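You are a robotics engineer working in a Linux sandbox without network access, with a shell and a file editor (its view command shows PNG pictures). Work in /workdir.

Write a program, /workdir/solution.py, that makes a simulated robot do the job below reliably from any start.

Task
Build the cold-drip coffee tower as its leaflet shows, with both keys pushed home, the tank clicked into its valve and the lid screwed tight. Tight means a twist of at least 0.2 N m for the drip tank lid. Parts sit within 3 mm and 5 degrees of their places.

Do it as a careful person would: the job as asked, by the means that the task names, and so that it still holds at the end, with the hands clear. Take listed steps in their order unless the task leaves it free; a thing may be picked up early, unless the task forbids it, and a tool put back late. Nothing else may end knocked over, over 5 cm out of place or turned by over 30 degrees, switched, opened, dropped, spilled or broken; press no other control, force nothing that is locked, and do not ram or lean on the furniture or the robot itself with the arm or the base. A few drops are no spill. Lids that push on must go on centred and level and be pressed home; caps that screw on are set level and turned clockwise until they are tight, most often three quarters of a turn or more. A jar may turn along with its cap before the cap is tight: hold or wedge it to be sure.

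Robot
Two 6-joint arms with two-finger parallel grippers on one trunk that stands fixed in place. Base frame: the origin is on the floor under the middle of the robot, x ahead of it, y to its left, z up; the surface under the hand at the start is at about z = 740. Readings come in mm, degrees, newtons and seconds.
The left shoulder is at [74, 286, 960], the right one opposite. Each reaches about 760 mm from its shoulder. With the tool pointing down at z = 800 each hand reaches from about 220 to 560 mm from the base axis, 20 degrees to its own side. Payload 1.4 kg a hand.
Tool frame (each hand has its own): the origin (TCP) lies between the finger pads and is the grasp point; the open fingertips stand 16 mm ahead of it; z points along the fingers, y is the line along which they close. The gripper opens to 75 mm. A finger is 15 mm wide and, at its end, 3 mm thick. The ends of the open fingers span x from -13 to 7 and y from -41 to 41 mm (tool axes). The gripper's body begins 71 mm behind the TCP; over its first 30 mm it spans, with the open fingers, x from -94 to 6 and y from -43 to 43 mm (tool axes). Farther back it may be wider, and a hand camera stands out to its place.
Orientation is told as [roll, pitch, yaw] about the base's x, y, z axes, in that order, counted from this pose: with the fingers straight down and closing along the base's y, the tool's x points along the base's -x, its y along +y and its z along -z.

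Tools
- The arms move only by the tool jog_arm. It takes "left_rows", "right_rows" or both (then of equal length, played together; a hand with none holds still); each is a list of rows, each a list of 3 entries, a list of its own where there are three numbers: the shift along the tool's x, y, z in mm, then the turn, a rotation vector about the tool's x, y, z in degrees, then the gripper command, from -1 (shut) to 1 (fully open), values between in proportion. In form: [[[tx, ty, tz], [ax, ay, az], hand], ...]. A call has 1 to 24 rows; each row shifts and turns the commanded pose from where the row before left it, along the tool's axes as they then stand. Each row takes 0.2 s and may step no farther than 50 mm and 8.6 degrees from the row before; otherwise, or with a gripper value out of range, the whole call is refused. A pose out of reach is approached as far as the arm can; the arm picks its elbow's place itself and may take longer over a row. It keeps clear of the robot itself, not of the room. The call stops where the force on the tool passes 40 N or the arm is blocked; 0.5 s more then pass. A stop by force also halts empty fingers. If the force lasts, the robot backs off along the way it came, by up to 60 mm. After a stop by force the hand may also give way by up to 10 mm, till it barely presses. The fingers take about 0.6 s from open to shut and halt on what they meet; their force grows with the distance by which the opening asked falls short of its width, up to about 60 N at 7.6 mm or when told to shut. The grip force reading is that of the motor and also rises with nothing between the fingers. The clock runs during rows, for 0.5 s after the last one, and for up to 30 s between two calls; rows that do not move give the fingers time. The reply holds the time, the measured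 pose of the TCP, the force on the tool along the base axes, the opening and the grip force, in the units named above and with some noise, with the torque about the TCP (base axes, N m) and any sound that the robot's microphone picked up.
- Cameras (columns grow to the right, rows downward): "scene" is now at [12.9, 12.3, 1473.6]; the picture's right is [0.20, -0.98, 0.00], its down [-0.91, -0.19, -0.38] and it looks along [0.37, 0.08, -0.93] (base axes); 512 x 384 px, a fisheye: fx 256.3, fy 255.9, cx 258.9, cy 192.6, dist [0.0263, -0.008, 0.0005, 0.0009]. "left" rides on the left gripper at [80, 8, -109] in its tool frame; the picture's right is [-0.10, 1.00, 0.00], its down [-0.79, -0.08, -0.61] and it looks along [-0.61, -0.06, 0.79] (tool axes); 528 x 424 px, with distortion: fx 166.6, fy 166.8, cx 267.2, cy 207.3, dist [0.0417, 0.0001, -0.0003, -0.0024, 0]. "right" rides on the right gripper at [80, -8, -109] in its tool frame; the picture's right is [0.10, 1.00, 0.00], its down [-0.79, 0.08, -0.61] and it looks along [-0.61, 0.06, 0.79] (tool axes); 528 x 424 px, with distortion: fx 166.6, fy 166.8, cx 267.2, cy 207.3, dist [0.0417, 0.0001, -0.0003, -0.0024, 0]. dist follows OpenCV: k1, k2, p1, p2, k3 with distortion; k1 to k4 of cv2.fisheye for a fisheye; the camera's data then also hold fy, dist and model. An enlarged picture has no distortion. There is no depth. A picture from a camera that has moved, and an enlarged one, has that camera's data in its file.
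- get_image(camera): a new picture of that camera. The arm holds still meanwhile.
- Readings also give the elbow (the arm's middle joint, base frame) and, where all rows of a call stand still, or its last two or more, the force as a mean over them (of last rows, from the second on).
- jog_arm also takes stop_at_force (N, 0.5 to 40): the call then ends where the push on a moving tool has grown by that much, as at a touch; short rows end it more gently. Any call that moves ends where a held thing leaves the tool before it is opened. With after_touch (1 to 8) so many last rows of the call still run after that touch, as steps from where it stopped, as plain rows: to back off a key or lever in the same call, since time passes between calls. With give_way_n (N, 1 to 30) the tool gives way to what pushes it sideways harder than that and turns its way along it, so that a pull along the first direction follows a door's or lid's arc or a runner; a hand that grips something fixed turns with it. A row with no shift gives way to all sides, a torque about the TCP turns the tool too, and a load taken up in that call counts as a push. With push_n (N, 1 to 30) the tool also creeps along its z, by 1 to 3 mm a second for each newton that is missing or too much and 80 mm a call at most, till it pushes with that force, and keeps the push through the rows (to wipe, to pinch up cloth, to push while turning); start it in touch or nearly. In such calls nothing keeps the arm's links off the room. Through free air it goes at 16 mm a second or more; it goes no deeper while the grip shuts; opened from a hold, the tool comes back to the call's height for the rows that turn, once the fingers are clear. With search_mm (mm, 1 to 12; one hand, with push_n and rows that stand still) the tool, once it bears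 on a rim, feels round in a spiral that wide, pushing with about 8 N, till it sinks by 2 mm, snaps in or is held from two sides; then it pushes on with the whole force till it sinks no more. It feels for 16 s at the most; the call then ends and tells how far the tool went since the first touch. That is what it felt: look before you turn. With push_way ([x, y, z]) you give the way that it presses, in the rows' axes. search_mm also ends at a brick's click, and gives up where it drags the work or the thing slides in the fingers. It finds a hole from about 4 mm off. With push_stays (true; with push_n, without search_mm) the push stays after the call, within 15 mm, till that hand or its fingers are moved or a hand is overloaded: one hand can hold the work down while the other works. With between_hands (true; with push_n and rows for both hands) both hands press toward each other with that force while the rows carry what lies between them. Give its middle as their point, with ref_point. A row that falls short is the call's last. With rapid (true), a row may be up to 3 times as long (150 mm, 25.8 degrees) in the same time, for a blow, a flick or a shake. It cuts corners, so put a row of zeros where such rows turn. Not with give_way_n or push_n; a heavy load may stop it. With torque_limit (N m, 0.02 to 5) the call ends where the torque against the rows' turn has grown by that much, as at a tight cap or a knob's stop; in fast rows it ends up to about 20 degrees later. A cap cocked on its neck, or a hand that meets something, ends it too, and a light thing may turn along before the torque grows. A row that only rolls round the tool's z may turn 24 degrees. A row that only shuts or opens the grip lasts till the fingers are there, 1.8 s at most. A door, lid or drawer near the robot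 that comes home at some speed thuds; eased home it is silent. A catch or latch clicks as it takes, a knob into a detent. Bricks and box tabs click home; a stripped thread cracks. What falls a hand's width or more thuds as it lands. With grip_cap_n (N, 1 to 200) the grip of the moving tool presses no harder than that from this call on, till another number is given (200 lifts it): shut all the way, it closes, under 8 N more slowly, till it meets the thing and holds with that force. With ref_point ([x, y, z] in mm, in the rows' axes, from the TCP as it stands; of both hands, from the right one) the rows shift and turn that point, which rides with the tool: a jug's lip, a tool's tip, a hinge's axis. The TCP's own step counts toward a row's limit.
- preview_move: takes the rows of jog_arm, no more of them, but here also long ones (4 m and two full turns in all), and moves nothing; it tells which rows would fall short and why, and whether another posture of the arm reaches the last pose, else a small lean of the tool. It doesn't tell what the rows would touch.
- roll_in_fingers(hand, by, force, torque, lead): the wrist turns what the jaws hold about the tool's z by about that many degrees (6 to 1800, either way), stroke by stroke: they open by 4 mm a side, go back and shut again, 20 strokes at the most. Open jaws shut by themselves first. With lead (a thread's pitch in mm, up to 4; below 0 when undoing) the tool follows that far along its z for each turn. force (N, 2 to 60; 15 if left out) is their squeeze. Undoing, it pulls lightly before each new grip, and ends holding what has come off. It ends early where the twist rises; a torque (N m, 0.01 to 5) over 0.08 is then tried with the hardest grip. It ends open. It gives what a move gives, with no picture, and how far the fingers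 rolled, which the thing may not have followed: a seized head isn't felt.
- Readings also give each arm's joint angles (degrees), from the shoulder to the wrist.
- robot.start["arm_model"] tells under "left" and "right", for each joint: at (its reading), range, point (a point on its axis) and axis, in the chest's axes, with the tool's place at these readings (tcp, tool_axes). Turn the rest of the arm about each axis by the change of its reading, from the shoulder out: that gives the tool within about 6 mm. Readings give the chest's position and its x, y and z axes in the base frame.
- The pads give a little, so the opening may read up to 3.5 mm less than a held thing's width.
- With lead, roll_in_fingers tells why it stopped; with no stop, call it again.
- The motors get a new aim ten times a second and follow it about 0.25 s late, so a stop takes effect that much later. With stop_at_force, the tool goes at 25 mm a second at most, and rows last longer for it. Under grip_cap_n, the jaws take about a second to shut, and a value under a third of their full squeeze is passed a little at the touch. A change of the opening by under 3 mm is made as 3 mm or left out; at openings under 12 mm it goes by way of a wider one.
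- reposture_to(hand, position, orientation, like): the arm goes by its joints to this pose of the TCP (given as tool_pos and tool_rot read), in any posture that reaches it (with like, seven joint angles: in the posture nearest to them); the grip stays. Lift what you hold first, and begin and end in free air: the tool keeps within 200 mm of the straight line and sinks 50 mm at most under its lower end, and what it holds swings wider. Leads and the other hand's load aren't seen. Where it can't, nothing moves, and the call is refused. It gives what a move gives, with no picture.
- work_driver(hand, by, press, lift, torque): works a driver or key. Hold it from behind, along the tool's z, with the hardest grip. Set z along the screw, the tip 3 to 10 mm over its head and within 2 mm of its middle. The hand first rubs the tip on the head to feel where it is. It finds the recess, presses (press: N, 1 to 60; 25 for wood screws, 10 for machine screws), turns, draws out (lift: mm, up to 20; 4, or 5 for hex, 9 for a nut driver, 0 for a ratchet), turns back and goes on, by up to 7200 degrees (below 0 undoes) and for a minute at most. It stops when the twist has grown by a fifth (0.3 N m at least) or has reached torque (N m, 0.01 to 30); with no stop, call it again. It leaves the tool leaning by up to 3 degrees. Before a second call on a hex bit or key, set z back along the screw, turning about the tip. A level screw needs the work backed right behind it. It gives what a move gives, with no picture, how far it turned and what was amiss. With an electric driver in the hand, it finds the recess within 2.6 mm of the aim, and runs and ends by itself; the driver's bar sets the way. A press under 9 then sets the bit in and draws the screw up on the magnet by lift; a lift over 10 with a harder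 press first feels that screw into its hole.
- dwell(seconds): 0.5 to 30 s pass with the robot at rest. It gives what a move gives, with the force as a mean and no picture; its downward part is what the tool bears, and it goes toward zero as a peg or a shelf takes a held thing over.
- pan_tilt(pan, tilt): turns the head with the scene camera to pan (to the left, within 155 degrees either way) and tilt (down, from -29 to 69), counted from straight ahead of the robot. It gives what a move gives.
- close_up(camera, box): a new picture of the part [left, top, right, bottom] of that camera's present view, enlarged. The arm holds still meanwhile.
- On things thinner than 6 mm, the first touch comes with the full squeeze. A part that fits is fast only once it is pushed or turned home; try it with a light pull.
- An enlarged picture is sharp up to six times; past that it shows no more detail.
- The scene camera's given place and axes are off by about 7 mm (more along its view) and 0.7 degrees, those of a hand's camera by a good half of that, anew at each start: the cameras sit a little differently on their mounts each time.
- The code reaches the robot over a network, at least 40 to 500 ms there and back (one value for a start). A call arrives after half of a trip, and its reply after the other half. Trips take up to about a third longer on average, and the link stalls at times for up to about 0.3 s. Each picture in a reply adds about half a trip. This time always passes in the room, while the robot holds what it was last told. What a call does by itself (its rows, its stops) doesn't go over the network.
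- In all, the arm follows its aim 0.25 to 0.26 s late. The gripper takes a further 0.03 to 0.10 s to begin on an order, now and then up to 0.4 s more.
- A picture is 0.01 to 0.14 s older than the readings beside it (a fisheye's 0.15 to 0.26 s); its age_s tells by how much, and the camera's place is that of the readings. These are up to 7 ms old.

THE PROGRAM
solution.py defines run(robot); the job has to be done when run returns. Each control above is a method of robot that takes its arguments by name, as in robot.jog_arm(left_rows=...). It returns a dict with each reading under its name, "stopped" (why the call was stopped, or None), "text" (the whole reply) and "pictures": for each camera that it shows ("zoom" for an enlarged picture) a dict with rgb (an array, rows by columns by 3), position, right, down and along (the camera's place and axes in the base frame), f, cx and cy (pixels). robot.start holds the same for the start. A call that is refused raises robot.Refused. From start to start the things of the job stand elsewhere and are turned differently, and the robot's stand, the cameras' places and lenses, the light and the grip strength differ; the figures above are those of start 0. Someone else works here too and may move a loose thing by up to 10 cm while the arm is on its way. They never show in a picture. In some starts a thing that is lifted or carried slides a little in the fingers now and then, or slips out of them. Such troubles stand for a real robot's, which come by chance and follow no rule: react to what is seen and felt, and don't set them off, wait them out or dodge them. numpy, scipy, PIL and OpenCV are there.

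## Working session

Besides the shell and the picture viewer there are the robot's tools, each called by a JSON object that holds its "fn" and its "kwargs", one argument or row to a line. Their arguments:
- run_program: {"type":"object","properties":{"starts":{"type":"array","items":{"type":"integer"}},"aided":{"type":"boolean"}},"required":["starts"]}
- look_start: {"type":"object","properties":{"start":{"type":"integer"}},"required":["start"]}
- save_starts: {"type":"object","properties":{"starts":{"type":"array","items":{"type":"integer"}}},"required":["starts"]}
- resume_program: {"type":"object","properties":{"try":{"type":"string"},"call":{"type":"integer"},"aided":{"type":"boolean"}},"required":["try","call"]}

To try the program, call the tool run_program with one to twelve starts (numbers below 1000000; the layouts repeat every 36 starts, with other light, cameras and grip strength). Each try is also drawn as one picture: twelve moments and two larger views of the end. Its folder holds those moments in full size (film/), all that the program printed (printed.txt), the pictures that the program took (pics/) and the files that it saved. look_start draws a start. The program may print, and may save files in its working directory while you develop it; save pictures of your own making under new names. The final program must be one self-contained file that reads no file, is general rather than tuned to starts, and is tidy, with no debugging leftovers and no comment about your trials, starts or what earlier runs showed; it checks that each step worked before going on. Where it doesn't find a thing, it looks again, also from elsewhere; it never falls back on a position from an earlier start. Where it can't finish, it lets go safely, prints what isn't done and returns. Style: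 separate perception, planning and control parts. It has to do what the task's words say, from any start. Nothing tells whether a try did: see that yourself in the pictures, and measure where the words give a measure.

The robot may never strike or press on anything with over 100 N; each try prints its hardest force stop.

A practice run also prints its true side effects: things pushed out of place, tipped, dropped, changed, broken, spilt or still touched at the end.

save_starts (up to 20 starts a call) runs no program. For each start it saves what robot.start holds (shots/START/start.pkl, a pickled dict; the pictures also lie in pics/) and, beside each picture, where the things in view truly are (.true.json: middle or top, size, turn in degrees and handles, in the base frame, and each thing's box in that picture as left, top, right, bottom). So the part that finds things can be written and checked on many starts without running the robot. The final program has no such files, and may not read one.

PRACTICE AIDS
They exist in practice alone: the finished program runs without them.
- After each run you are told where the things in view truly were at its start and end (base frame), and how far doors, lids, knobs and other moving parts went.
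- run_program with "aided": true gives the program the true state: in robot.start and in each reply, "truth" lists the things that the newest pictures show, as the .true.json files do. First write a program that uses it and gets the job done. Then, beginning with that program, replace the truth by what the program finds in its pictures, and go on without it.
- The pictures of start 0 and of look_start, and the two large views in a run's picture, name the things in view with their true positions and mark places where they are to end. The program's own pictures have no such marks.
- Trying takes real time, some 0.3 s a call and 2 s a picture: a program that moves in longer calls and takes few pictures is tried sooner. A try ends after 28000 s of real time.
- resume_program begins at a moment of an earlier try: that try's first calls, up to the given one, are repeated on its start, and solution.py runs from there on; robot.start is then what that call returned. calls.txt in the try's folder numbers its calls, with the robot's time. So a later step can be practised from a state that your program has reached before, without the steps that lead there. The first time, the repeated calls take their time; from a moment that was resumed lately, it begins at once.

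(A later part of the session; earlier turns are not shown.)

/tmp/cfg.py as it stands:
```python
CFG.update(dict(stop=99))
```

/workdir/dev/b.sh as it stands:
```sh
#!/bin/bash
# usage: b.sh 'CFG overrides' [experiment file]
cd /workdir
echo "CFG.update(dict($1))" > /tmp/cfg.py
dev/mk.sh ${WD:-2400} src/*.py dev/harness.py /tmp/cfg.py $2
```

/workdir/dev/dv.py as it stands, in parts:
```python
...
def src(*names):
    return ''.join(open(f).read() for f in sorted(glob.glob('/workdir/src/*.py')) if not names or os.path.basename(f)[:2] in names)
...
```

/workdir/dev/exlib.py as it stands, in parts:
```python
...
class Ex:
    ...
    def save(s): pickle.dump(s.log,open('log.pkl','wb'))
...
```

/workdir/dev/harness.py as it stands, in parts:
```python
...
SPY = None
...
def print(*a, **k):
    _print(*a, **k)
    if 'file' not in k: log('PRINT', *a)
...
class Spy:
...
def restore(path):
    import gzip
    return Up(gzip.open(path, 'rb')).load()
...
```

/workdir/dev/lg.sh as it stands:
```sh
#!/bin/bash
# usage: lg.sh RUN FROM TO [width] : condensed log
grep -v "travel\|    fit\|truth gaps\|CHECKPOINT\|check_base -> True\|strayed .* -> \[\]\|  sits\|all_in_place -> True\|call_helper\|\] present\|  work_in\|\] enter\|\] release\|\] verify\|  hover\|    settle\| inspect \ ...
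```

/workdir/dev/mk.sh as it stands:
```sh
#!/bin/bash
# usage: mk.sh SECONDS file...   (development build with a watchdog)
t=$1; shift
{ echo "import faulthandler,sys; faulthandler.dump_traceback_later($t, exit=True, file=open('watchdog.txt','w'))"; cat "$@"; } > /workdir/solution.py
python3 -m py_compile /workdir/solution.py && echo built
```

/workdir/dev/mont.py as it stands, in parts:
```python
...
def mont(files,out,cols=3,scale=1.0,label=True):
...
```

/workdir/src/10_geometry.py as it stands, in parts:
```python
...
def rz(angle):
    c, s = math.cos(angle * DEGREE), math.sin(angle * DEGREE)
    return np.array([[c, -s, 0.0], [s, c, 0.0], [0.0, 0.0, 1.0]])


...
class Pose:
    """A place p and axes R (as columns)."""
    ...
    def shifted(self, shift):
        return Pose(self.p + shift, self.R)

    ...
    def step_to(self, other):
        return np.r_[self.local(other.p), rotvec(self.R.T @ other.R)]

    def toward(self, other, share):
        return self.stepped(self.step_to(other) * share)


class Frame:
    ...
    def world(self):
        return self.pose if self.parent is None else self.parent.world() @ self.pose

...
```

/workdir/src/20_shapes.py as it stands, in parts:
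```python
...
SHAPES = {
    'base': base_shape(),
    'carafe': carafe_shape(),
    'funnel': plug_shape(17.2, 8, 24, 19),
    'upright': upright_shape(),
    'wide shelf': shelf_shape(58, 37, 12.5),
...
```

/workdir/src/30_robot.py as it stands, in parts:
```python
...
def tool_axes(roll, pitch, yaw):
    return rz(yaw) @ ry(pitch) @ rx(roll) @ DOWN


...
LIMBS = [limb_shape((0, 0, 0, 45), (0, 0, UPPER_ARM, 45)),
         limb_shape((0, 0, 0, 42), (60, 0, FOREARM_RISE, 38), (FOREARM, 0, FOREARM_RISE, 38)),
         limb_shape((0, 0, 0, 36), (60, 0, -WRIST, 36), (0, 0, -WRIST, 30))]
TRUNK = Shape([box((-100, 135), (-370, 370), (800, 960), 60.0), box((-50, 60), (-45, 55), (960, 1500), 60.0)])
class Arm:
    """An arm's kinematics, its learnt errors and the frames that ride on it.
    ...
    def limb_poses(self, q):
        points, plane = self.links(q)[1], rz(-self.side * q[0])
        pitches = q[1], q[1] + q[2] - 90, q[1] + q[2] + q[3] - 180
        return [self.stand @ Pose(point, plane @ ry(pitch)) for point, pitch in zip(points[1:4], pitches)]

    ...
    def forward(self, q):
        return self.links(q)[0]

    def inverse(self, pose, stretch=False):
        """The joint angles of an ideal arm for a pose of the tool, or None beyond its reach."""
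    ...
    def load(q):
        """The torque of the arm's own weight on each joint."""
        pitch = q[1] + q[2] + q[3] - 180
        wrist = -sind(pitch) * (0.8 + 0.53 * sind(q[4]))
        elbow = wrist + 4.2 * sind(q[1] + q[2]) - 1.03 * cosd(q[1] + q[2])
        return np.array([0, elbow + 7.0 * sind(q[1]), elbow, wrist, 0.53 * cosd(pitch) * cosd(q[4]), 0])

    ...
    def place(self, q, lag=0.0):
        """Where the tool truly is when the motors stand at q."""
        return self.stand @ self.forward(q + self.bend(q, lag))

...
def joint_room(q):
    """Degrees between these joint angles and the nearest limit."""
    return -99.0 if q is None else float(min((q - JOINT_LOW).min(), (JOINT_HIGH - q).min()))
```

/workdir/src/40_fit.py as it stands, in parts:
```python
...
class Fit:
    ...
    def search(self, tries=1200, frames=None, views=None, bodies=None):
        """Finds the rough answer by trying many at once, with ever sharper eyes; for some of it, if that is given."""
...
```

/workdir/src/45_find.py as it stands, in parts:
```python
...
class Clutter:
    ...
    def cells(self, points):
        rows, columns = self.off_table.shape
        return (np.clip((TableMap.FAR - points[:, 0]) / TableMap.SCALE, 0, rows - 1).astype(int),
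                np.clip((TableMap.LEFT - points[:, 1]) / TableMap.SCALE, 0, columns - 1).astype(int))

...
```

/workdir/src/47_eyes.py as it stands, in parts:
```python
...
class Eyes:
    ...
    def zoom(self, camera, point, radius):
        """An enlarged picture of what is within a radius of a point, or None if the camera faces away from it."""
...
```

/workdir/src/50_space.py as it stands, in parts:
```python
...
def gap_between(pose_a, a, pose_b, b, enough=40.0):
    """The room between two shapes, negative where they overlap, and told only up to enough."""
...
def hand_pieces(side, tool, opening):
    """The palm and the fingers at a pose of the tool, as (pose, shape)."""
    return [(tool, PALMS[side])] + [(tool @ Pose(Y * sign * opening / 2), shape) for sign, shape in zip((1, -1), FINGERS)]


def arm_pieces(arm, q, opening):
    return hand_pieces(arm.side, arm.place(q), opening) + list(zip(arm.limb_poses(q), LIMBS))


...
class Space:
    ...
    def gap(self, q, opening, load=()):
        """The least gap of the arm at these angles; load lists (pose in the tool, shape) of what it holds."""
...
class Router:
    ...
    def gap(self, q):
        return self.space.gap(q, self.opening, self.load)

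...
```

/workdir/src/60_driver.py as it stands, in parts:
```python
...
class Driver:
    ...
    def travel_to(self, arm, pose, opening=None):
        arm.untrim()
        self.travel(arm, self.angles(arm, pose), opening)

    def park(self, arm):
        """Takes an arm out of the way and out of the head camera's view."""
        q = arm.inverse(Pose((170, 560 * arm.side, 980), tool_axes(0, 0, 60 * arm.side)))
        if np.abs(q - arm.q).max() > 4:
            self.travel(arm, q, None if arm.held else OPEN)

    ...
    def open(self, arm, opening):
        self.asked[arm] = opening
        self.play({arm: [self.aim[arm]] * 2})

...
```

```bash
cd /workdir; grep "truth gaps" runs/024_start3/log.txt | tail -3 | cut -c1-700; ls runs/024_start3 | head -50 | tr '\n' ' '; ls runs/024_start3/fits | sed -n '1,400p' | awk -F_ '$1>=680 && $1<=812' | tr '\n' ' '; ls shots/0 shots/0/pics; python -c "
import json,glob
d=json.load(open(glob.glob('shots/0/pics/*scene.true.json')[0]))
d=d if isinstance(d,list) else d.get('things',d)
for t in d:
    if 'tank' in str(t) : print(t)"; dev/lg.sh 024_start3 18 19 | sed -n '50,75p'
```

```text
[603] truth gaps base [ 7.7 -2.6  0.2]; upright [ 7.7 -2.8  0.4]; key [ 7.5 -3.2  1.5]; upright [ 7.7 -2.4  0.4]; key [ 7.9 -2.9  1.5]; wide shelf [ 7.7 -2.6  0.4]; narrow shelf [ 7.7 -2.6  0.7]; carafe [ 8.7 -2.6  0.2]; funnel [ 8.7 -2.6  0.7]; chamber [ 8.7 -3.6  0.4]; filter [ 9.7 -3.6 -0.6]; spreader [ 8.7 -2.6  0.9]; valve [ 6.5 -4.1 -0.1]; tank [ 4.8 -3.2 -0.2]; lid [ 5.3 -1.6  0.1]
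[639] truth gaps base [ 7.7 -2.6  0.2]; upright [ 8.7 -2.7  0.4]; key [ 8.5 -3.2  1.5]; upright [ 7.7 -2.4  0.4]; key [ 7.9 -2.9  1.5]; wide shelf [ 7.7 -2.6  0.4]; narrow shelf [ 8.7 -2.6  0.7]; carafe [ 8.7 -2.6  0.2]; funnel [ 8.7 -2.6  0.7]; chamber [ 8.7 -3.6  0.4]; filter [ 9.7 -3.6 -0.6]; spreader [ 7.7 -2.6  0.9]; valve [ 8.7 -2.6  0.7]; tank [ 4.8 -3.2 -0.2]; lid [ 5.3 -1.6  0.1]
[796] truth gaps base [ 7.7 -2.6  0.2]; upright [ 8.7 -2.7  0.4]; key [ 8.5 -3.2  1.5]; upright [ 7.7 -2.4  0.4]; key [ 7.9 -2.9  1.5]; wide shelf [ 7.7 -2.6  0.4]; narrow shelf [ 8.7 -2.6  0.7]; carafe [ 8.7 -2.6  0.2]; funnel [ 8.7 -2.6  0.7]; chamber [ 8.7 -3.6  0.4]; filter [ 9.7 -3.6 -0.6]; spreader [ 7.7 -2.6  0.9]; valve [ 8.7 -2.6  0.7]; tank [12.4  2.1  8.5]; lid [11.4  0.6  6.2]
calls.txt ck_01.pkl ck_02.pkl ck_02p.pkl ck_03.pkl ck_03p.pkl ck_04.pkl ck_05.pkl ck_05p.pkl ck_06.pkl ck_06p.pkl ck_07.pkl ck_07p.pkl ck_08.pkl ck_08p.pkl ck_09.pkl ck_09p.pkl ck_10.pkl ck_10p.pkl ck_11.pkl ck_11p.pkl ck_12.pkl ck_12p.pkl ck_13.pkl ck_14.pkl ck_14p.pkl ck_15.pkl ck_16.pkl ck_16p.pkl ck_17.pkl ck_17p.pkl ck_18.pkl ck_18p.pkl film film.png fits log.txt pics printed.txt q.txt solution.py watchdog.txt 0680_check_grip_125.jpg 0686_check_grip_126.jpg 0688_check_grip_127.jpg 0691_gauge_128.jpg 0695_gauge_129.jpg 0795_inspect_130.jpg 0799_check_grip_131.jpg 0803_gauge_132.jpg 0807_gauge_133.jpg shots/0:
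pics
start.pkl

shots/0/pics:
000_left.json
000_left.png
000_left.true.json
000_right.json
000_right.png
000_right.true.json
000_scene.json
000_scene.png
000_scene.true.json
{'name': 'drip tank', 'centre': [357.0, -170.0, 769.0], 'size': [58.0, 58.0, 96.0], 'yaw': 179.0, 'tilt': 90, 'foot_top_z': [740.0, 798.0], 'box': [324, 183, 356, 205]}
{'name': 'drip tank lid', 'centre': [414.0, -379.0, 747.0], 'size': [60.0, 60.0, 14.0], 'yaw': -89.0, 'tilt': 0, 'foot_top_z': [740.0, 754.0], 'box': [388, 187, 401, 202]}
[926] let_go right 75.00 [-0.2 0. 1. ] openings 75.0 75.0
[926] set_down tank Hold(right t12 w59@[-5.9 0.8 15.9] c0.2 o75) openings 75.0 75.0
[926] pick -> Hold(right t0 w58@[0. 0. 33.] c0.3 o75) 
[928] sight right tank -> True 
[931] close_in right tank Grasp [0. -0. 1.] openings 75.0 56.0
[933] check_grip right -> 0.56 
[933] pick tank Hold(right t0 w58@[0. 0. 33.] c0.3 o75) openings 75.0 56.0
[933] fetch tank Purpose -> Hold(right t92 w57@[-0.5 0.9 32.9] c1.0 o69) openings 75.0 56.0
[936] check_grip right -> 0.52 
[937] watch_with left -> True off 27.4 aside [0.7 -2.2 -0. ] turn [0.6 1.2 0.1] F [0. 0.4 -0.7]
[940] gauge 14 -> [0.36,0.39] off 31.5 aside [4.1 -7.7 -0. ] turn [0.9 2.7 0. ] F [0. 0.4 -0.7]
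[944] gauge 14 -> [0.36,0.30] off 13.9 aside [3.9 -6.7 -0. ] turn [0.8 0.9 0.7] F [0.2 0.6 -1.6]
[951] settle right P[491.5 -7.3 1053.4] [33.2 -1.8 1.6] 0.70 [0.1 -0. -1. ] -> 1.33 
[952] advance 8.50 2.00 -> True off 6.5 aside [3.2 -4.5 -0. ] turn [1.2 1.4 0.5] F [0.1 0.4 -2.6]
[954] advance -3 3.00 -> False off 4.3 aside [1.4 -3.1 -0. ] turn [0.4 0.3 0.1] F [-3. 2.3 2.9]
[959] STOPPED jog_arm stopped in row 4 (right hand): the arm was blocked; the commanded pose is now the measured one ['stops so far: 1', 'stopped in row 4 (right hand): t
[960] STOPPED jog_arm stopped in row 8 (right hand): the arm was blocked; the commanded pose is now the measured one ['stops so far: 2', 'stopped in row 8 (right hand): t
[960] go_home TROUBLE the tank does not click into the valve
[961] PRINT seating the tank: the tank does not click into the valve
[973] review 
[973] fetch tank Purpose -> Hold(right t91 w57@[-0.9 1.9 33.2] c0.8 o69) openings 75.0 56.0
[976] check_grip right -> 0.52 
[977] watch_with left -> True off 24.4 aside [-9.4 0.9 -0. ] turn [2.8 2.4 0.7] F [1.7 -0.8 0.5]
[980] gauge 14 -> [0.35,0.49] off 27.2 aside [-4.7 3.3 -0. ] turn [1.1 2.6 0.6] F [1.7 -0.8 0.5]
[984] gauge 14 -> [0.32,0.46] off 25.7 aside [-10.1 0.5 -0. ] turn [1.2 -0.6 0.6] F [-0.1 -0.5 2.1]
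[991] settle right P[502.5 -8.7 1055.5] [35.3 -2.8 -0.1] 0.70 [0.1 -0. -1. ] -> 2.93 
```

```bash
cd /workdir; cat dev/mont.py; python - <<'EOF'
from PIL import Image
import glob
fs=[glob.glob('/workdir/runs/024_start3/fits/%s*'%k)[0] for k in ('0695','0795','0807')]
ims=[Image.open(f) for f in fs];print([i.size for i in ims])
W=max(i.size[0] for i in ims);M=Image.new('RGB',(W,sum(i.size[1] for i in ims)));y=0
for i in ims: M.paste(i,(0,y));y+=i.size[1]
M.save('/tmp/m.png');print(M.size)
EOF
```

```text
import sys
from PIL import Image, ImageDraw
def mont(files,out,cols=3,scale=1.0,label=True):
    ims=[Image.open(f).convert('RGB') for f in files]
    ims=[i.resize((int(i.width*scale),int(i.height*scale)),Image.LANCZOS) for i in ims]
    w=max(i.width for i in ims);h=max(i.height for i in ims)
    rows=(len(ims)+cols-1)//cols
    M=Image.new('RGB',(w*cols,h*rows))
    for k,i in enumerate(ims):
        M.paste(i,(k%cols*w,k//cols*h))
        if label: ImageDraw.Draw(M).text((k%cols*w+3,k//cols*h+3),files[k].split('/')[-1],fill=(255,255,0))
    M.save(out)
if __name__=='__main__':
    mont(sys.argv[4:],sys.argv[1],int(sys.argv[2]),float(sys.argv[3]))
[(1568, 512), (1568, 512), (1568, 512)]
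(1568, 1536)
```

View /tmp/m.png

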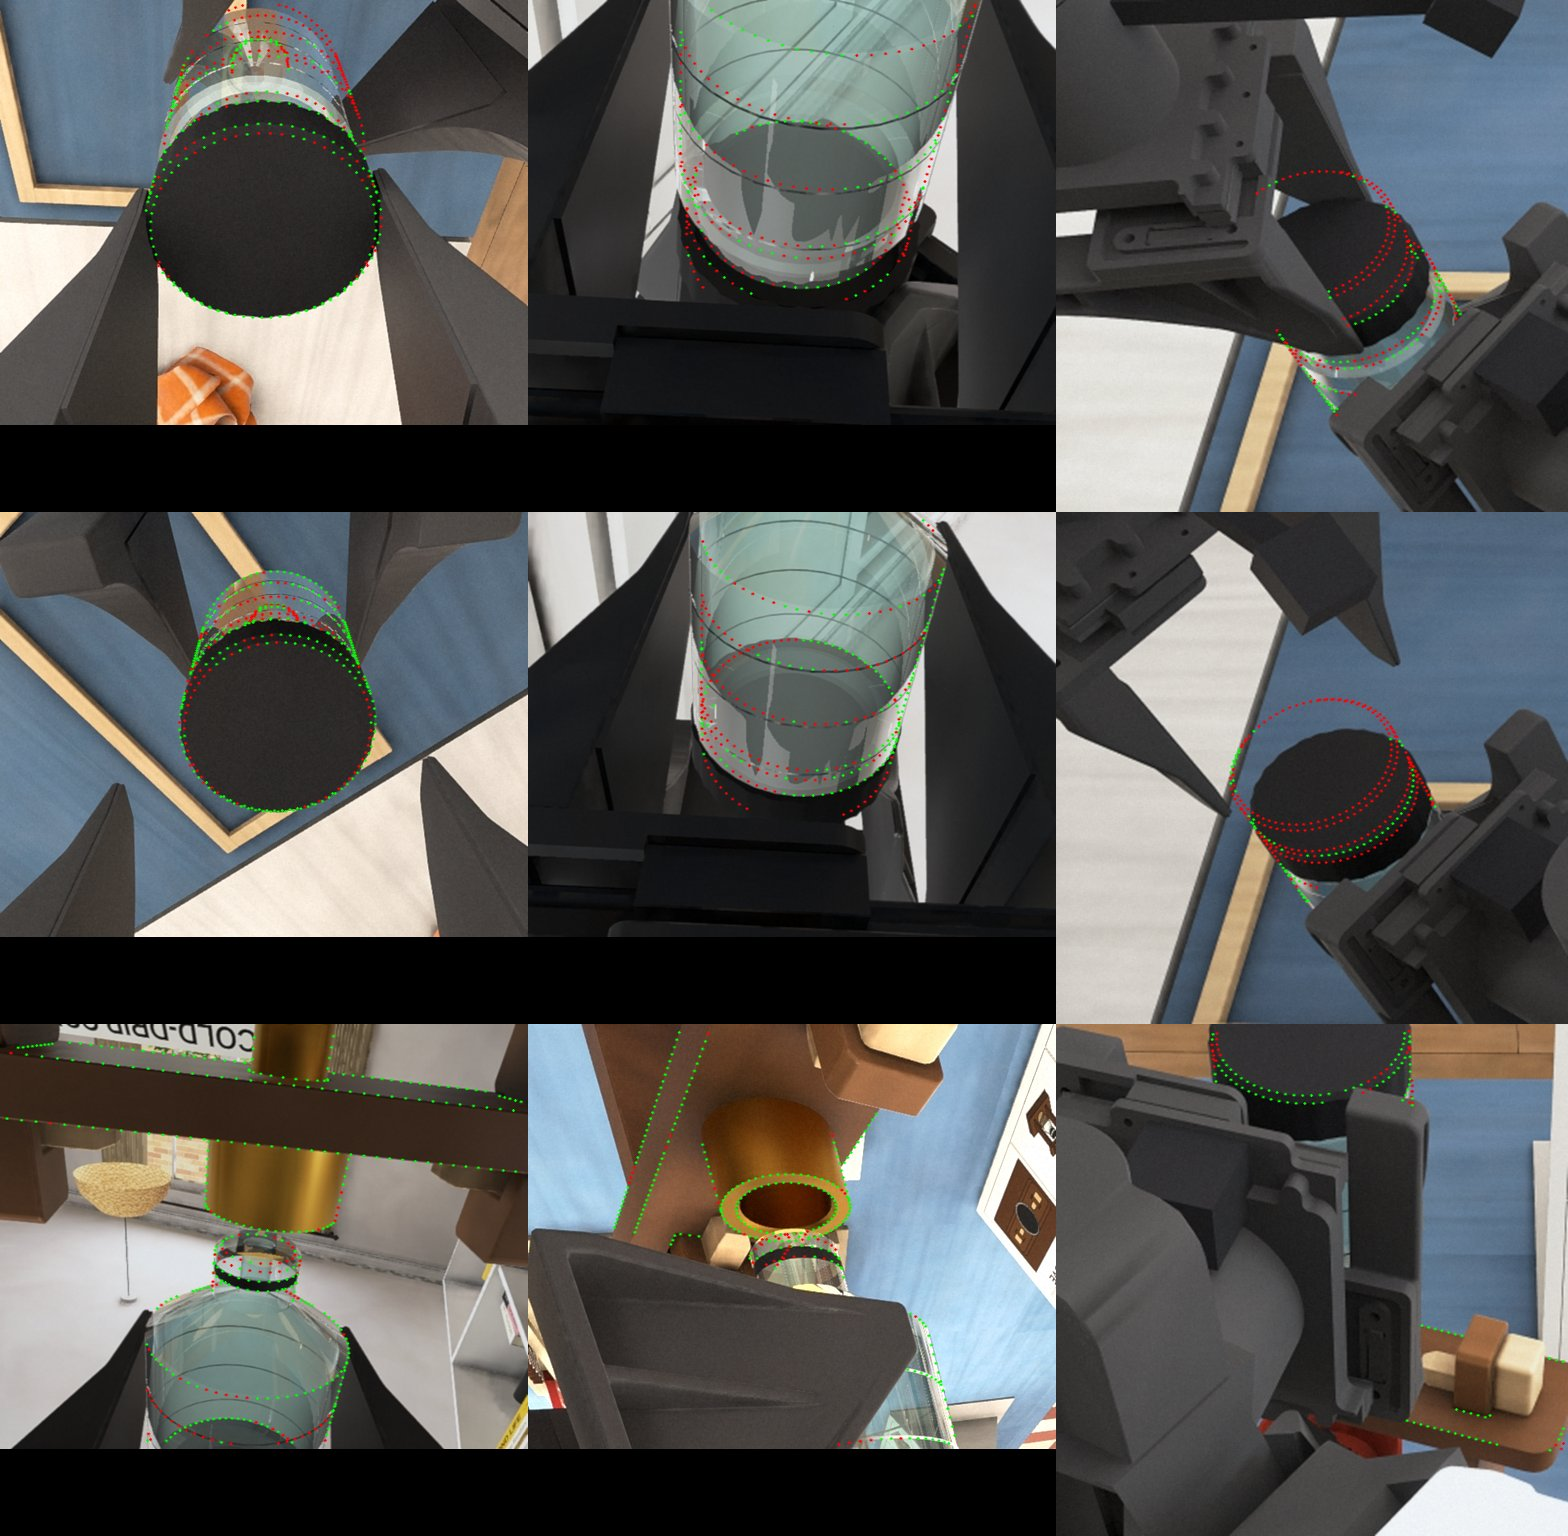

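```bash
cd /workdir; dev/lg.sh 024_start5 10 11 150 | head -42; echo; dev/lg.sh 024_start5 12 15 150 | grep -v "check_grip\|sight\|close_in\|let_go\|advance\|gauge\|settle" | head -60; dev/lg.sh 024_start0 12 13 150 | grep -v STOPPED | head -30
```

```text
[358] ===== 10 seating the spreader
[365] pick -> Hold(right t54 w56@[-7.3 0. 17.8] c2.0 o75) 
[368] sight right spreader -> True 
[371] close_in right spreader Grasp [-0.4 0.7 0.6] openings 74.9 54.7
[373] check_grip right -> 0.87 
[373] pick spreader Hold(right t54 w56@[-7.3 0. 17.8] c2.0 o75) openings 74.9 54.7
[373] stopover [[0.00,right,Grasp]] 
[373] handover [[0.00,right,Grasp]] 
[373] stopover [[0.00,right,Grasp]] 
[373] stopover [[0.00,right,Grasp]] -> [[0.00,right,Grasp],Hold(right t54 w56@[-9.2 0.5 16.6] c2.0 o75)] 
[376] check_grip right -> 0.83 
[381] let_go right 75.00 [-0.8 -0.2 0.6] openings 74.9 74.9
[381] set_down spreader Hold(right t54 w56@[-9.2 0.5 16.6] c2.0 o75) openings 74.9 74.9
[381] shift spreader Purpose openings 74.9 74.9
[381] pick -> Hold(right t54 w56@[-7.3 0. 17.8] c2.1 o75) 
[383] sight right spreader -> True 
[388] close_in right spreader Grasp [0. 0. 1.] openings 74.9 54.4
[390] check_grip right -> 0.75 
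[390] pick spreader Hold(right t54 w56@[-7.3 0. 17.8] c2.1 o75) openings 74.9 54.4
[390] stopover [[0.00,right,Grasp]] 
[390] handover [[0.00,right,Grasp]] 
[390] stopover [[0.00,right,Grasp]] 
[390] stopover [[0.00,right,Grasp]] -> [[0.00,right,Grasp],Hold(right t53 w56@[-5.4 -0.8 17.2] c1.9 o75)] 
[392] check_grip right -> 0.77 
[397] let_go right 75.00 [0. 0. 1.] openings 74.9 74.9
[397] set_down spreader Hold(right t53 w56@[-5.4 -0.8 17.2] c1.9 o75) openings 74.9 74.9
[397] shift spreader Purpose openings 74.9 74.9
[397] pick -> Hold(right t54 w56@[-7.3 0. 17.8] c2.3 o75) 
[399] sight right spreader -> True 
[403] close_in right spreader Grasp [-0.4 -0.2 0.9] openings 74.9 54.4
[405] check_grip right -> 0.83 
[405] pick spreader Hold(right t54 w56@[-7.3 0. 17.8] c2.3 o75) openings 74.9 54.4
[405] stopover [[0.00,right,Grasp]] 
[405] handover [[0.00,right,Grasp]] 
[405] stopover [[0.00,right,Grasp]] 
[405] stopover [[0.00,right,Grasp]] -> [[0.00,right,Grasp],Hold(right t54 w56@[-6.1 -0.8 16.1] c2.5 o75)] 
[407] check_grip right -> 0.81 
[412] let_go right 75.00 [-0. -0.8 0.6] openings 74.9 74.9
[412] set_down spreader Hold(right t54 w56@[-6.1 -0.8 16.1] c2.5 o75) openings 74.9 74.9
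[412] shift spreader Purpose openings 74.9 74.9
[412] fetch spreader Purpose TROUBLE the spreader could not be got hold of rightly
[412] PRINT seating the spreader: the spreader could not be got hold of rightly

[520] ===== 12 seating the key
[527] pick -> Hold(left t52 w16@[16.8 0. 18.7] c1.7 o36) 
[537] pick key Hold(left t52 w16@[16.8 0. 18.7] c1.7 o36) openings 15.1 74.9
[537] stopover [[0.00,left,Grasp]] -> [[0.00,left,Grasp],Hold(left t53 w16@[11.9 0.1 16.6] c1.8 o36)] 
[544] set_down key Hold(left t53 w16@[11.9 0.1 16.6] c1.8 o36) openings 36.0 74.9
[544] pick -> Hold(left t52 w16@[16.8 0. 18.7] c1.1 o36) 
[555] pick key Hold(left t52 w16@[16.8 0. 18.7] c1.1 o36) openings 15.1 74.9
[555] stopover [[0.00,left,Grasp]] -> [[0.00,left,Grasp],Hold(left t53 w16@[12.5 -0.2 15.3] c2.2 o36)] 
[562] set_down key Hold(left t53 w16@[12.5 -0.2 15.3] c2.2 o36) openings 36.0 74.9
[562] pick -> Hold(left t52 w16@[16.8 0. 18.7] c1.1 o36) 
[572] pick key Hold(left t52 w16@[16.8 0. 18.7] c1.1 o36) openings 15.1 74.9
[572] fetch key Purpose -> Hold(left t52 w16@[15.1 -0. 16.5] c3.3 o28) openings 15.1 74.9
[577] watch_with right -> True off 47.5 aside [0. 1. -0.1] turn [0.6 -1.8 -0.1] F [-0.6 -0.8 0.5]
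[593] stir 1.50 1.00 off 10.5 aside [0. -0.1 -0.5] turn [-0.2 -0.4 0.3] F [0.7 -3.4 1.1]
[601] inspect -> 0.70 off 11.9 aside [0. 0.9 1.4] turn [-0.4 1.1 -0.8] F [-0.7 1.2 0.2]
[601] DONE 12 seating the key: call 601 (+81) t 1008 real 1617
[601] ===== 13 pushing the key home
[613] squeezed 24.8
[613] squeeze_home Seat openings 54.0 74.9
[613] DONE 13 pushing the key home: call 613 (+12) t 1039 real 1656
[613] ===== 14 seating the key
[618] stopover [[1.69,right,Grasp],[1.77,left,Grasp],[1.86,left,Grasp],[1.97,right,Grasp]] -> [[1.69,right,Grasp],Hold(right t0 w14@[14. -0.5 25.5] c0
[618] pick -> Hold(right t0 w14@[14. -0.5 25.5] c0.2 o34) 
[631] pick key Hold(right t0 w14@[14. -0.5 25.5] c0.2 o34) openings 74.9 13.0
[631] stopover [[0.00,right,Grasp]] -> [[0.00,right,Grasp],Hold(right t3 w14@[12.8 -2. 25.1] c0.1 o34)] 
[639] set_down key Hold(right t3 w14@[12.8 -2. 25.1] c0.1 o34) openings 74.9 33.8
[639] pick -> Hold(right t42 w16@[13.2 0. 19.9] c1.4 o36) 
[650] pick key Hold(right t42 w16@[13.2 0. 19.9] c1.4 o36) openings 74.9 15.1
[650] stopover [[0.00,right,Grasp]] -> [[0.00,right,Grasp],Hold(right t38 w16@[15. -1.3 16.6] c2.7 o36)] 
[657] set_down key Hold(right t38 w16@[15. -1.3 16.6] c2.7 o36) openings 74.9 36.0
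[657] pick -> Hold(right t42 w16@[13.2 0. 19.9] c1.4 o36) 
[668] pick key Hold(right t42 w16@[13.2 0. 19.9] c1.4 o36) openings 74.9 15.1
[668] stopover [[0.00,right,Grasp]] -> [[0.00,right,Grasp],Hold(right t42 w16@[9.7 -1.3 19.7] c1.5 o36)] 
[675] set_down key Hold(right t42 w16@[9.7 -1.3 19.7] c1.5 o36) openings 74.9 36.0
[675] fetch key Purpose TROUBLE the key could not be got hold of rightly
[675] PRINT seating the key: the key could not be got hold of rightly
[685] strayed [TableMap] -> [key] 
[686] review 
[689] pick -> Hold(right t42 w16@[13.2 0. 19.9] c2.0 o36) 
[700] pick key Hold(right t42 w16@[13.2 0. 19.9] c2.0 o36) openings 74.9 15.1
[700] stopover [[0.00,right,Grasp]] -> [[0.00,right,Grasp],Hold(right t38 w16@[13.8 -1.3 17.5] c2.3 o36)] 
[707] set_down key Hold(right t38 w16@[13.8 -1.3 17.5] c2.3 o36) openings 74.9 36.0
[707] pick -> Hold(right t42 w16@[13.2 0. 19.9] c1.4 o36) 
[718] pick key Hold(right t42 w16@[13.2 0. 19.9] c1.4 o36) openings 74.9 15.1
[718] stopover [[0.00,right,Grasp]] -> [[0.00,right,Grasp],Hold(right t38 w16@[13.2 -1.4 18.7] c2.0 o36)] 
[725] set_down key Hold(right t38 w16@[13.2 -1.4 18.7] c2.0 o36) openings 74.9 36.0
[725] pick -> Hold(right t42 w16@[13.2 0. 19.9] c1.4 o36) 
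[735] pick key Hold(right t42 w16@[13.2 0. 19.9] c1.4 o36) openings 74.9 15.1
[735] stopover [[0.00,right,Grasp]] 
[735] handover [[0.00,right,Grasp]] 
[735] stopover [[0.00,right,Grasp]] 
[735] stopover [[0.00,right,Grasp]] 
[735] shift key Purpose TROUBLE there is no room to set the key down
[735] fetch key Purpose TROUBLE there is no room to set the key down
[735] PRINT seating the key: there is no room to set the key down
[746] review 
[746] stopover [[0.00,right,Grasp]] 
[746] handover [[0.00,right,Grasp]] 
[746] stopover [[0.00,right,Grasp]] 
[746] stopover [[0.00,right,Grasp]] 
[548] ===== 12 seating the key
[555] stopover [[1.28,right,Grasp],[1.36,right,Grasp],[1.49,right,Grasp],[1.54,right,Grasp]] -> [[1.65,right,Grasp],Hold(right t15 w16@[11.4 0. 20.6] 
[555] pick -> Hold(right t15 w16@[11.4 0. 20.6] c1.5 o36) 
[557] sight right key -> True 
[562] close_in right key Grasp [0. 0.3 1. ] openings 74.9 15.1
[564] check_grip right -> 0.69 
[564] pick key Hold(right t15 w16@[11.4 0. 20.6] c1.5 o36) openings 74.9 15.1
[564] stopover [[0.00,right,Grasp]] -> [[0.00,right,Grasp],Hold(right t8 w16@[13.7 -0. 18.4] c1.7 o36)] 
[567] check_grip right -> 0.72 
[572] let_go right 36.30 [-0. -0.1 1. ] openings 74.9 36.2
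[572] set_down key Hold(right t8 w16@[13.7 -0. 18.4] c1.7 o36) openings 74.9 36.2
[572] pick -> Hold(left t30 w14@[14. -1.6 26.9] c2.0 o34) 
[578] sight left key -> True 
[587] close_in left key Grasp [0. 0. 1.] TROUBLE the fingers missed the key
[587] pick key Hold(left t30 w14@[14. -1.6 26.9] c2.0 o34) TROUBLE the fingers missed the key
[587] fetch key Purpose TROUBLE the fingers missed the key
[587] PRINT seating the key: the fingers missed the key
[598] review 
[601] pick -> Hold(left t30 w14@[14. -1.6 26.9] c1.5 o34) 
[605] sight left key -> True 
[614] close_in left key Grasp [0. 0. 1.] TROUBLE the fingers missed the key
[614] pick key Hold(left t30 w14@[14. -1.6 26.9] c1.5 o34) TROUBLE the fingers missed the key
[614] fetch key Purpose TROUBLE the fingers missed the key
[614] PRINT seating the key: the fingers missed the key
[625] review 
[628] pick -> Hold(left t30 w14@[14. -1.6 26.9] c1.3 o34) 
[632] sight left key -> True 
[641] close_in left key Grasp [0. 0. 1.] TROUBLE the fingers missed the key
[641] pick key Hold(left t30 w14@[14. -1.6 26.9] c1.3 o34) TROUBLE the fingers missed the key
[641] fetch key Purpose TROUBLE the fingers missed the key
```

```bash
cd /workdir; cat > dev/ex13.py <<'EOF'
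def experiment(job, state):
    import pickle
    d, out = job.driver, []
    random = np.random.default_rng(5)
    job.park()
    for arm in job.scene.arms:
        d.travel_to(arm, Pose((400, 120 * arm.side, 950), tool_axes(0, -20, -20 * arm.side)))
        here, n = arm.forward(d.aim[arm]), 0
        for _ in range(20000):
            if n >= (260 if arm.side > 0 else 100): break
            R = rz(random.uniform(-90, 60) * arm.side) @ tool_axes(0, random.uniform(-100, 15), 0) @ rz(random.uniform(-100, 100))
            far = Pose((random.uniform(330, 480), random.uniform(-220, 330) * arm.side, random.uniform(760, 1080)), R)
            way = [far.shifted(-X * 9 * k) for k in range(24)]
            qs = [arm.inverse(p) for p in way]
            good = [joint_room(q) > 2 for q in qs] + [False]
            way = way[:good.index(False)]
            mid = [arm.inverse(here.toward(far, s / 8)) for s in range(8)]
            if len(way) < 6 or min(map(joint_room, mid)) < 2: continue
            def near(q): return min(gap_between(p, s, Pose(), TRUNK, 200) for p, s in hand_pieces(arm.side, arm.forward(q), 40) + list(zip(arm.limb_poses(q), LIMBS))[2:])
            if near(qs[0]) < 35 or near(qs[len(way) - 1]) > 25: continue
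            steps = [a.step_to(b) for a, b in zip([here] + way, way)]
            r = SPY.robot.preview_move(**{arm.name + '_rows': [[s[:3].tolist(), s[3:].tolist(), 0.0] for s in steps]})
            out.append((arm.side, qs[:len(way)], r['text'])); n += 1
        d.park(arm)
    pickle.dump(out, open('prev.pkl', 'wb'))
    for o in out[:3]: print(o[2][:300])
    return True
EOF
WD=1200 dev/b.sh 'stop=0' dev/ex13.py; ls runs/024_start1/pics | head -20 | tr '\n' ' '; python - <<'EOF'
import sys;sys.path.insert(0,'/workdir/dev')
from mont import mont
import glob
f=sorted(glob.glob('/workdir/runs/024_start1/pics/*zoom.png'))
mont([f[5],f[6],f[2]],'/tmp/m.png',3,1.0)
EOF
```

```text
built
000_left.json 000_left.png 000_right.json 000_right.png 000_scene.json 000_scene.png 007_scene.json 007_scene.png 008_zoom.json 008_zoom.png 009_zoom.json 009_zoom.png 010_zoom.json 010_zoom.png 011_zoom.json 011_zoom.png 012_zoom.json 012_zoom.png 013_zoom.json 013_zoom.png 
```

{"fn": "run_program", "kwargs": {
  "starts": [0],
  "aided": true
}}

```text
start 0: the program ran to its end; ended at 95 s after 371 calls; force stops 0; side effects: none; picture: runs/025_start0/film.png
truly, at the start (base frame, mm): coffee tower base middle [423.0, 50.0, 752.0], turned -102.0 degrees; stepped upright middle [498.0, 222.0, 754.0], turned -84.0 degrees; tusk key middle [268.0, 73.0, 751.0], turned -132.0 degrees; stepped upright middle [489.0, 309.0, 754.0], turned -84.0 degrees; tusk key middle [299.0, -306.0, 751.0], turned -90.0 degrees; wide shelf middle [465.0, 399.0, 753.0], turned 6.0 degrees; narrow shelf middle [585.0, 41.0, 745.0], turned 103.0 degrees; coffee carafe middle [452.0, -119.0, 776.0], turned -176.0 degrees; carafe funnel middle [262.0, -143.0, 749.0], turned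 -26.0 degrees; grounds chamber middle [421.0, -281.0, 780.0], turned 135.0 degrees; mesh filter middle [589.0, -154.0, 777.0], turned -10.0 degrees; drip spreader middle [280.0, -29.0, 748.0], turned 138.0 degrees; drip valve middle [548.0, -466.0, 762.0], turned 79.0 degrees; drip tank middle [357.0, -170.0, 769.0], turned 179.0 degrees; drip tank lid middle [414.0, -379.0, 747.0], turned -89.0 degrees; draining block middle [540.0, -305.0, 749.0], turned -90.0 degrees
truly, at the end (base frame, mm): coffee tower base middle [423.0, 50.0, 752.0], turned -102.0 degrees; stepped upright middle [498.0, 222.0, 754.0], turned -84.0 degrees; tusk key middle [268.0, 73.0, 751.0], turned -132.0 degrees; stepped upright middle [489.0, 309.0, 754.0], turned -84.0 degrees; tusk key middle [299.0, -306.0, 751.0], turned -90.0 degrees; wide shelf middle [465.0, 399.0, 753.0], turned 6.0 degrees; narrow shelf middle [585.0, 41.0, 745.0], turned 103.0 degrees; coffee carafe middle [452.0, -119.0, 776.0], turned -176.0 degrees; carafe funnel middle [262.0, -143.0, 749.0], turned -26.0 degrees; grounds chamber middle [421.0, -281.0, 780.0], turned 135.0 degrees; mesh filter middle [589.0, -154.0, 777.0], turned -10.0 degrees; drip spreader middle [280.0, -29.0, 748.0], turned 138.0 degrees; drip valve middle [548.0, -466.0, 762.0], turned 79.0 degrees; drip tank middle [357.0, -170.0, 769.0], turned 179.0 degrees; drip tank lid middle [414.0, -379.0, 747.0], turned -89.0 degrees; biscuit railing middle [285.0, -570.0, 764.0], turned -90.0 degrees
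left hand would fall short: row 15, 16 (row 15: the arm would meet the robot's body; short by 12.0 mm and 0.0 degrees; no clear posture reaches the last pose from here; it does with the tool turned by [9.0, 10.0, -7.0] degrees about the base axes)
every row is in reach
left hand would fall short: row 20, 21, 22, 23, 24 (row 20: the arm would meet the robot's body; short by 6.0 mm and 0.0 degrees; no clear posture reaches the last pose from here)
```

View /tmp/m.png

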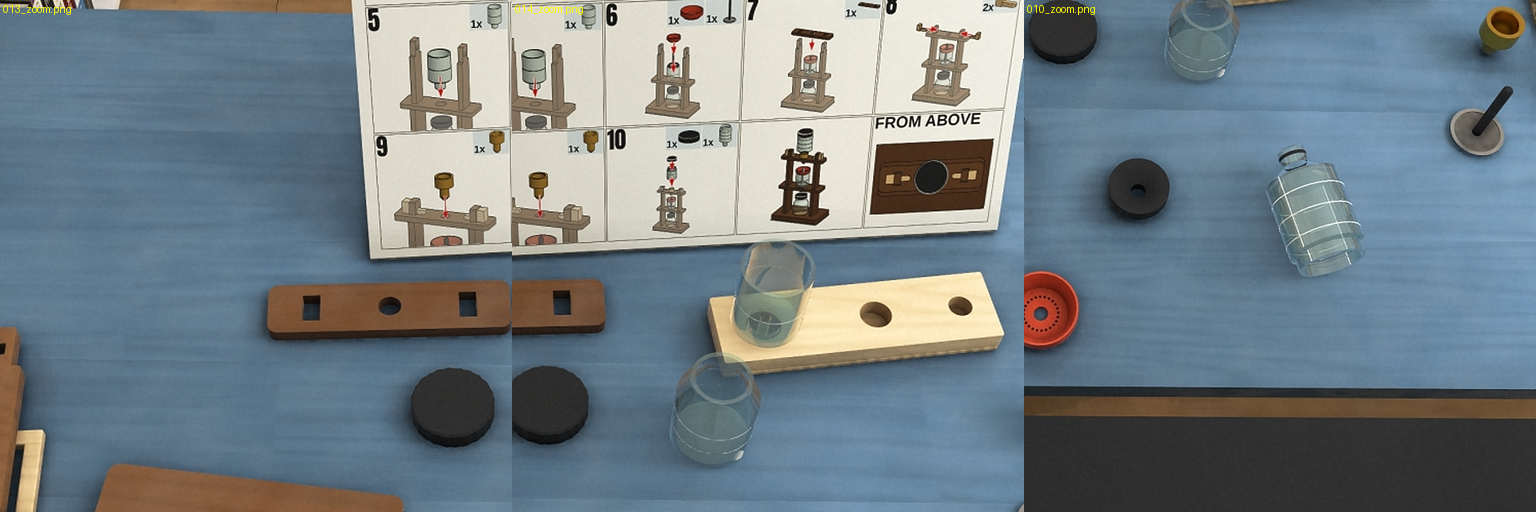

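```bash
cd /workdir; export OMP_NUM_THREADS=1; cat > dev/ck.py <<'EOF'
# loads a checkpoint offline: job = ck(run, name)
import sys;sys.path.insert(0,'/workdir/dev')
from dv import *
os.chdir('/tmp')
exec(src()); exec(open('/workdir/dev/harness.py').read())
class Dummy:
    start=None
    class Refused(Exception): pass
SPY=Spy(Dummy())
def ck(run,name): return restore('/workdir/runs/%s/ck_%s.pkl'%(run,name))
def why(space,q,opening,load=(),lim=12):
    arm=space.arm;tool=arm.place(q);out=[]
    names=['palm','f1','f2','upper','fore','wrist']+['load']*len(load)
    for n,(p,s) in zip(names,arm_pieces(arm,q,opening)+[(tool@p,s) for p,s in load]):
        for P,S in space.things:
            g=gap_between(p,s,P,S,lim)
            if g<lim and not (S is TRUNK and n in('upper','fore')): out.append('%s-%s %.1f'%(n,next((k for k,v in SHAPES.items() if v is S),'robot'),g))
        g=space.scene.clutter.gap(p(s.cloud))
        if g<lim: out.append('%s-clutter %.1f'%(n,g))
    return out
def clutter_picture(scene):
    im=np.zeros(scene.clutter.off_table.shape+(3,),np.uint8);im[scene.clutter.off_table>0]=(40,60,90)
    for (h,d),c in zip(scene.clutter.layers,[(0,160,0),(200,200,0),(255,120,0),(255,0,0),(255,0,255)]): im[d<0.5]=c
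    for p in scene.parts:
        r,c=scene.clutter.cells(p.world()(p.shape.cloud));im[r,c]=255
    return im
EOF
cat > /tmp/t4.py <<'EOF'
exec(open('/workdir/dev/ck.py').read())
import re
scene=ck('024_start1','04')['job'].scene
Image.fromarray(clutter_picture(scene)).resize((1100,615)).save('/tmp/m.png')
print([(p.name,p.world().p) for p in scene.parts if p.name=='chamber'])
out=pickle.load(open('/workdir/runs/025_start0/prev.pkl','rb'))
arms={1:Arm('left'),-1:Arm('right')};rows=[]
import collections;why_=collections.Counter()
for side,qs,text in out:
    m=re.search(r'\(row (\d+): ([^;]*); short by ([\d.]+)',text)
    why_[m.group(2) if m else 'ok']+=1
    arm=arms[side];arm.stand=Pose()
    if m and 'body' in m.group(2) and int(m.group(1))>1:
        k=int(m.group(1))-1;f=min(1,float(m.group(3))/9);q=qs[k]+(qs[k-1]-qs[k])*f;hit=1
    elif not m: q=qs[-1];hit=0
    else: continue
    g=[gap_between(p,s,Pose(),TRUNK,200) for p,s in hand_pieces(arm.side,arm.forward(q),37)+list(zip(arm.limb_poses(q),LIMBS))]
    rows.append((hit,side,q,g))
print(why_)
pickle.dump(rows,open('/tmp/rows.pkl','wb'))
for hit in (1,0):
    G=np.array([r[3] for r in rows if r[0]==hit]);m=G[:,[0,1,2,5]].min(1)
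    print(hit,len(G),np.percentile(m,[0,5,25,50,75,95,100]),np.bincount(G[:,[0,1,2,5]].argmin(1)))
for r in sorted([r for r in rows if r[0]],key=lambda r:-min(np.array(r[3])[[0,1,2,5]]))[:14]: print(r[1],r[2].round(),np.array(r[3]).round(),arms[r[1]].forward(r[2]).p.round())
EOF
timeout 500 python /tmp/t4.py
```

```text
[('chamber', array([ 585.2, -152.1,  740.1]))]
Counter({'ok': 188, "the arm would meet the robot's body": 172})
1 172 [-76.8 -57.5 -13.4   8.4  26.1  37.5  44.2] [125   6   8  33]
0 188 [-79.8 -49.9 -22.9  -2.2  10.3  23.4  28. ] [112  18  29  29]
1 [   4.   -0.  158.   17.   89. -113.] [ 44.  89.  46. -47.  55.  56.] [269. 321. 781.]
1 [  6.  -4. 148.  43.  89. -75.] [ 44.  84.  44. -47.  85.  77.] [214. 324. 820.]
1 [ 46.   9. 124.  57.  83. -39.] [ 44.  71.  43. -47.  95.  79.] [208. 156. 864.]
1 [ 70.  80.  70. -60. 165.   4.] [ 69. 180. 186. -47.  -8.  41.] [ 402. -186.  775.]
1 [ 60.  63. 120. -78. 152.  67.] [ 76. 191. 192. -45.  23.  41.] [411. -53. 769.]
1 [-19. -30. 137.  54.  60.  -0.] [ 40.  61.  77. -46. 164. 112.] [246. 276. 951.]
-1 [ 58.  57. 127. -82. 129. -26.] [ 72. 150. 173. -46.  27.  39.] [407.  24. 773.]
1 [  9.   3. 162.   8.  90.  86.] [ 39.  45.  93. -47.  42.  43.] [232. 228. 763.]
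-1 [  7.  -3. 159.  17.  89.  81.] [ 38. 102.  48. -47.  47.  54.] [ 234. -233.  785.]
1 [ 45.   3. 139.  30.  85. -21.] [ 37.  80.  39. -47.  82.  63.] [219. 142. 822.]
1 [ 67.  59. 105. -69. 147. -28.] [ 66. 166. 166. -46.  14.  37.] [ 403. -115.  829.]
-1 [ 66.  45.  87.  57.  94. -95.] [ 35.  35.  56. -47.  49.  68.] [273.  38. 793.]
1 [ 59.  17. 128.  13.  87.  -6.] [ 35.  89.  42. -45.  63.  47.] [230.   6. 807.]
1 [-15. -10. 159.  15.  57. -60.] [ 34.  81.  66. -47.  60.  50.] [263. 293. 808.]
```

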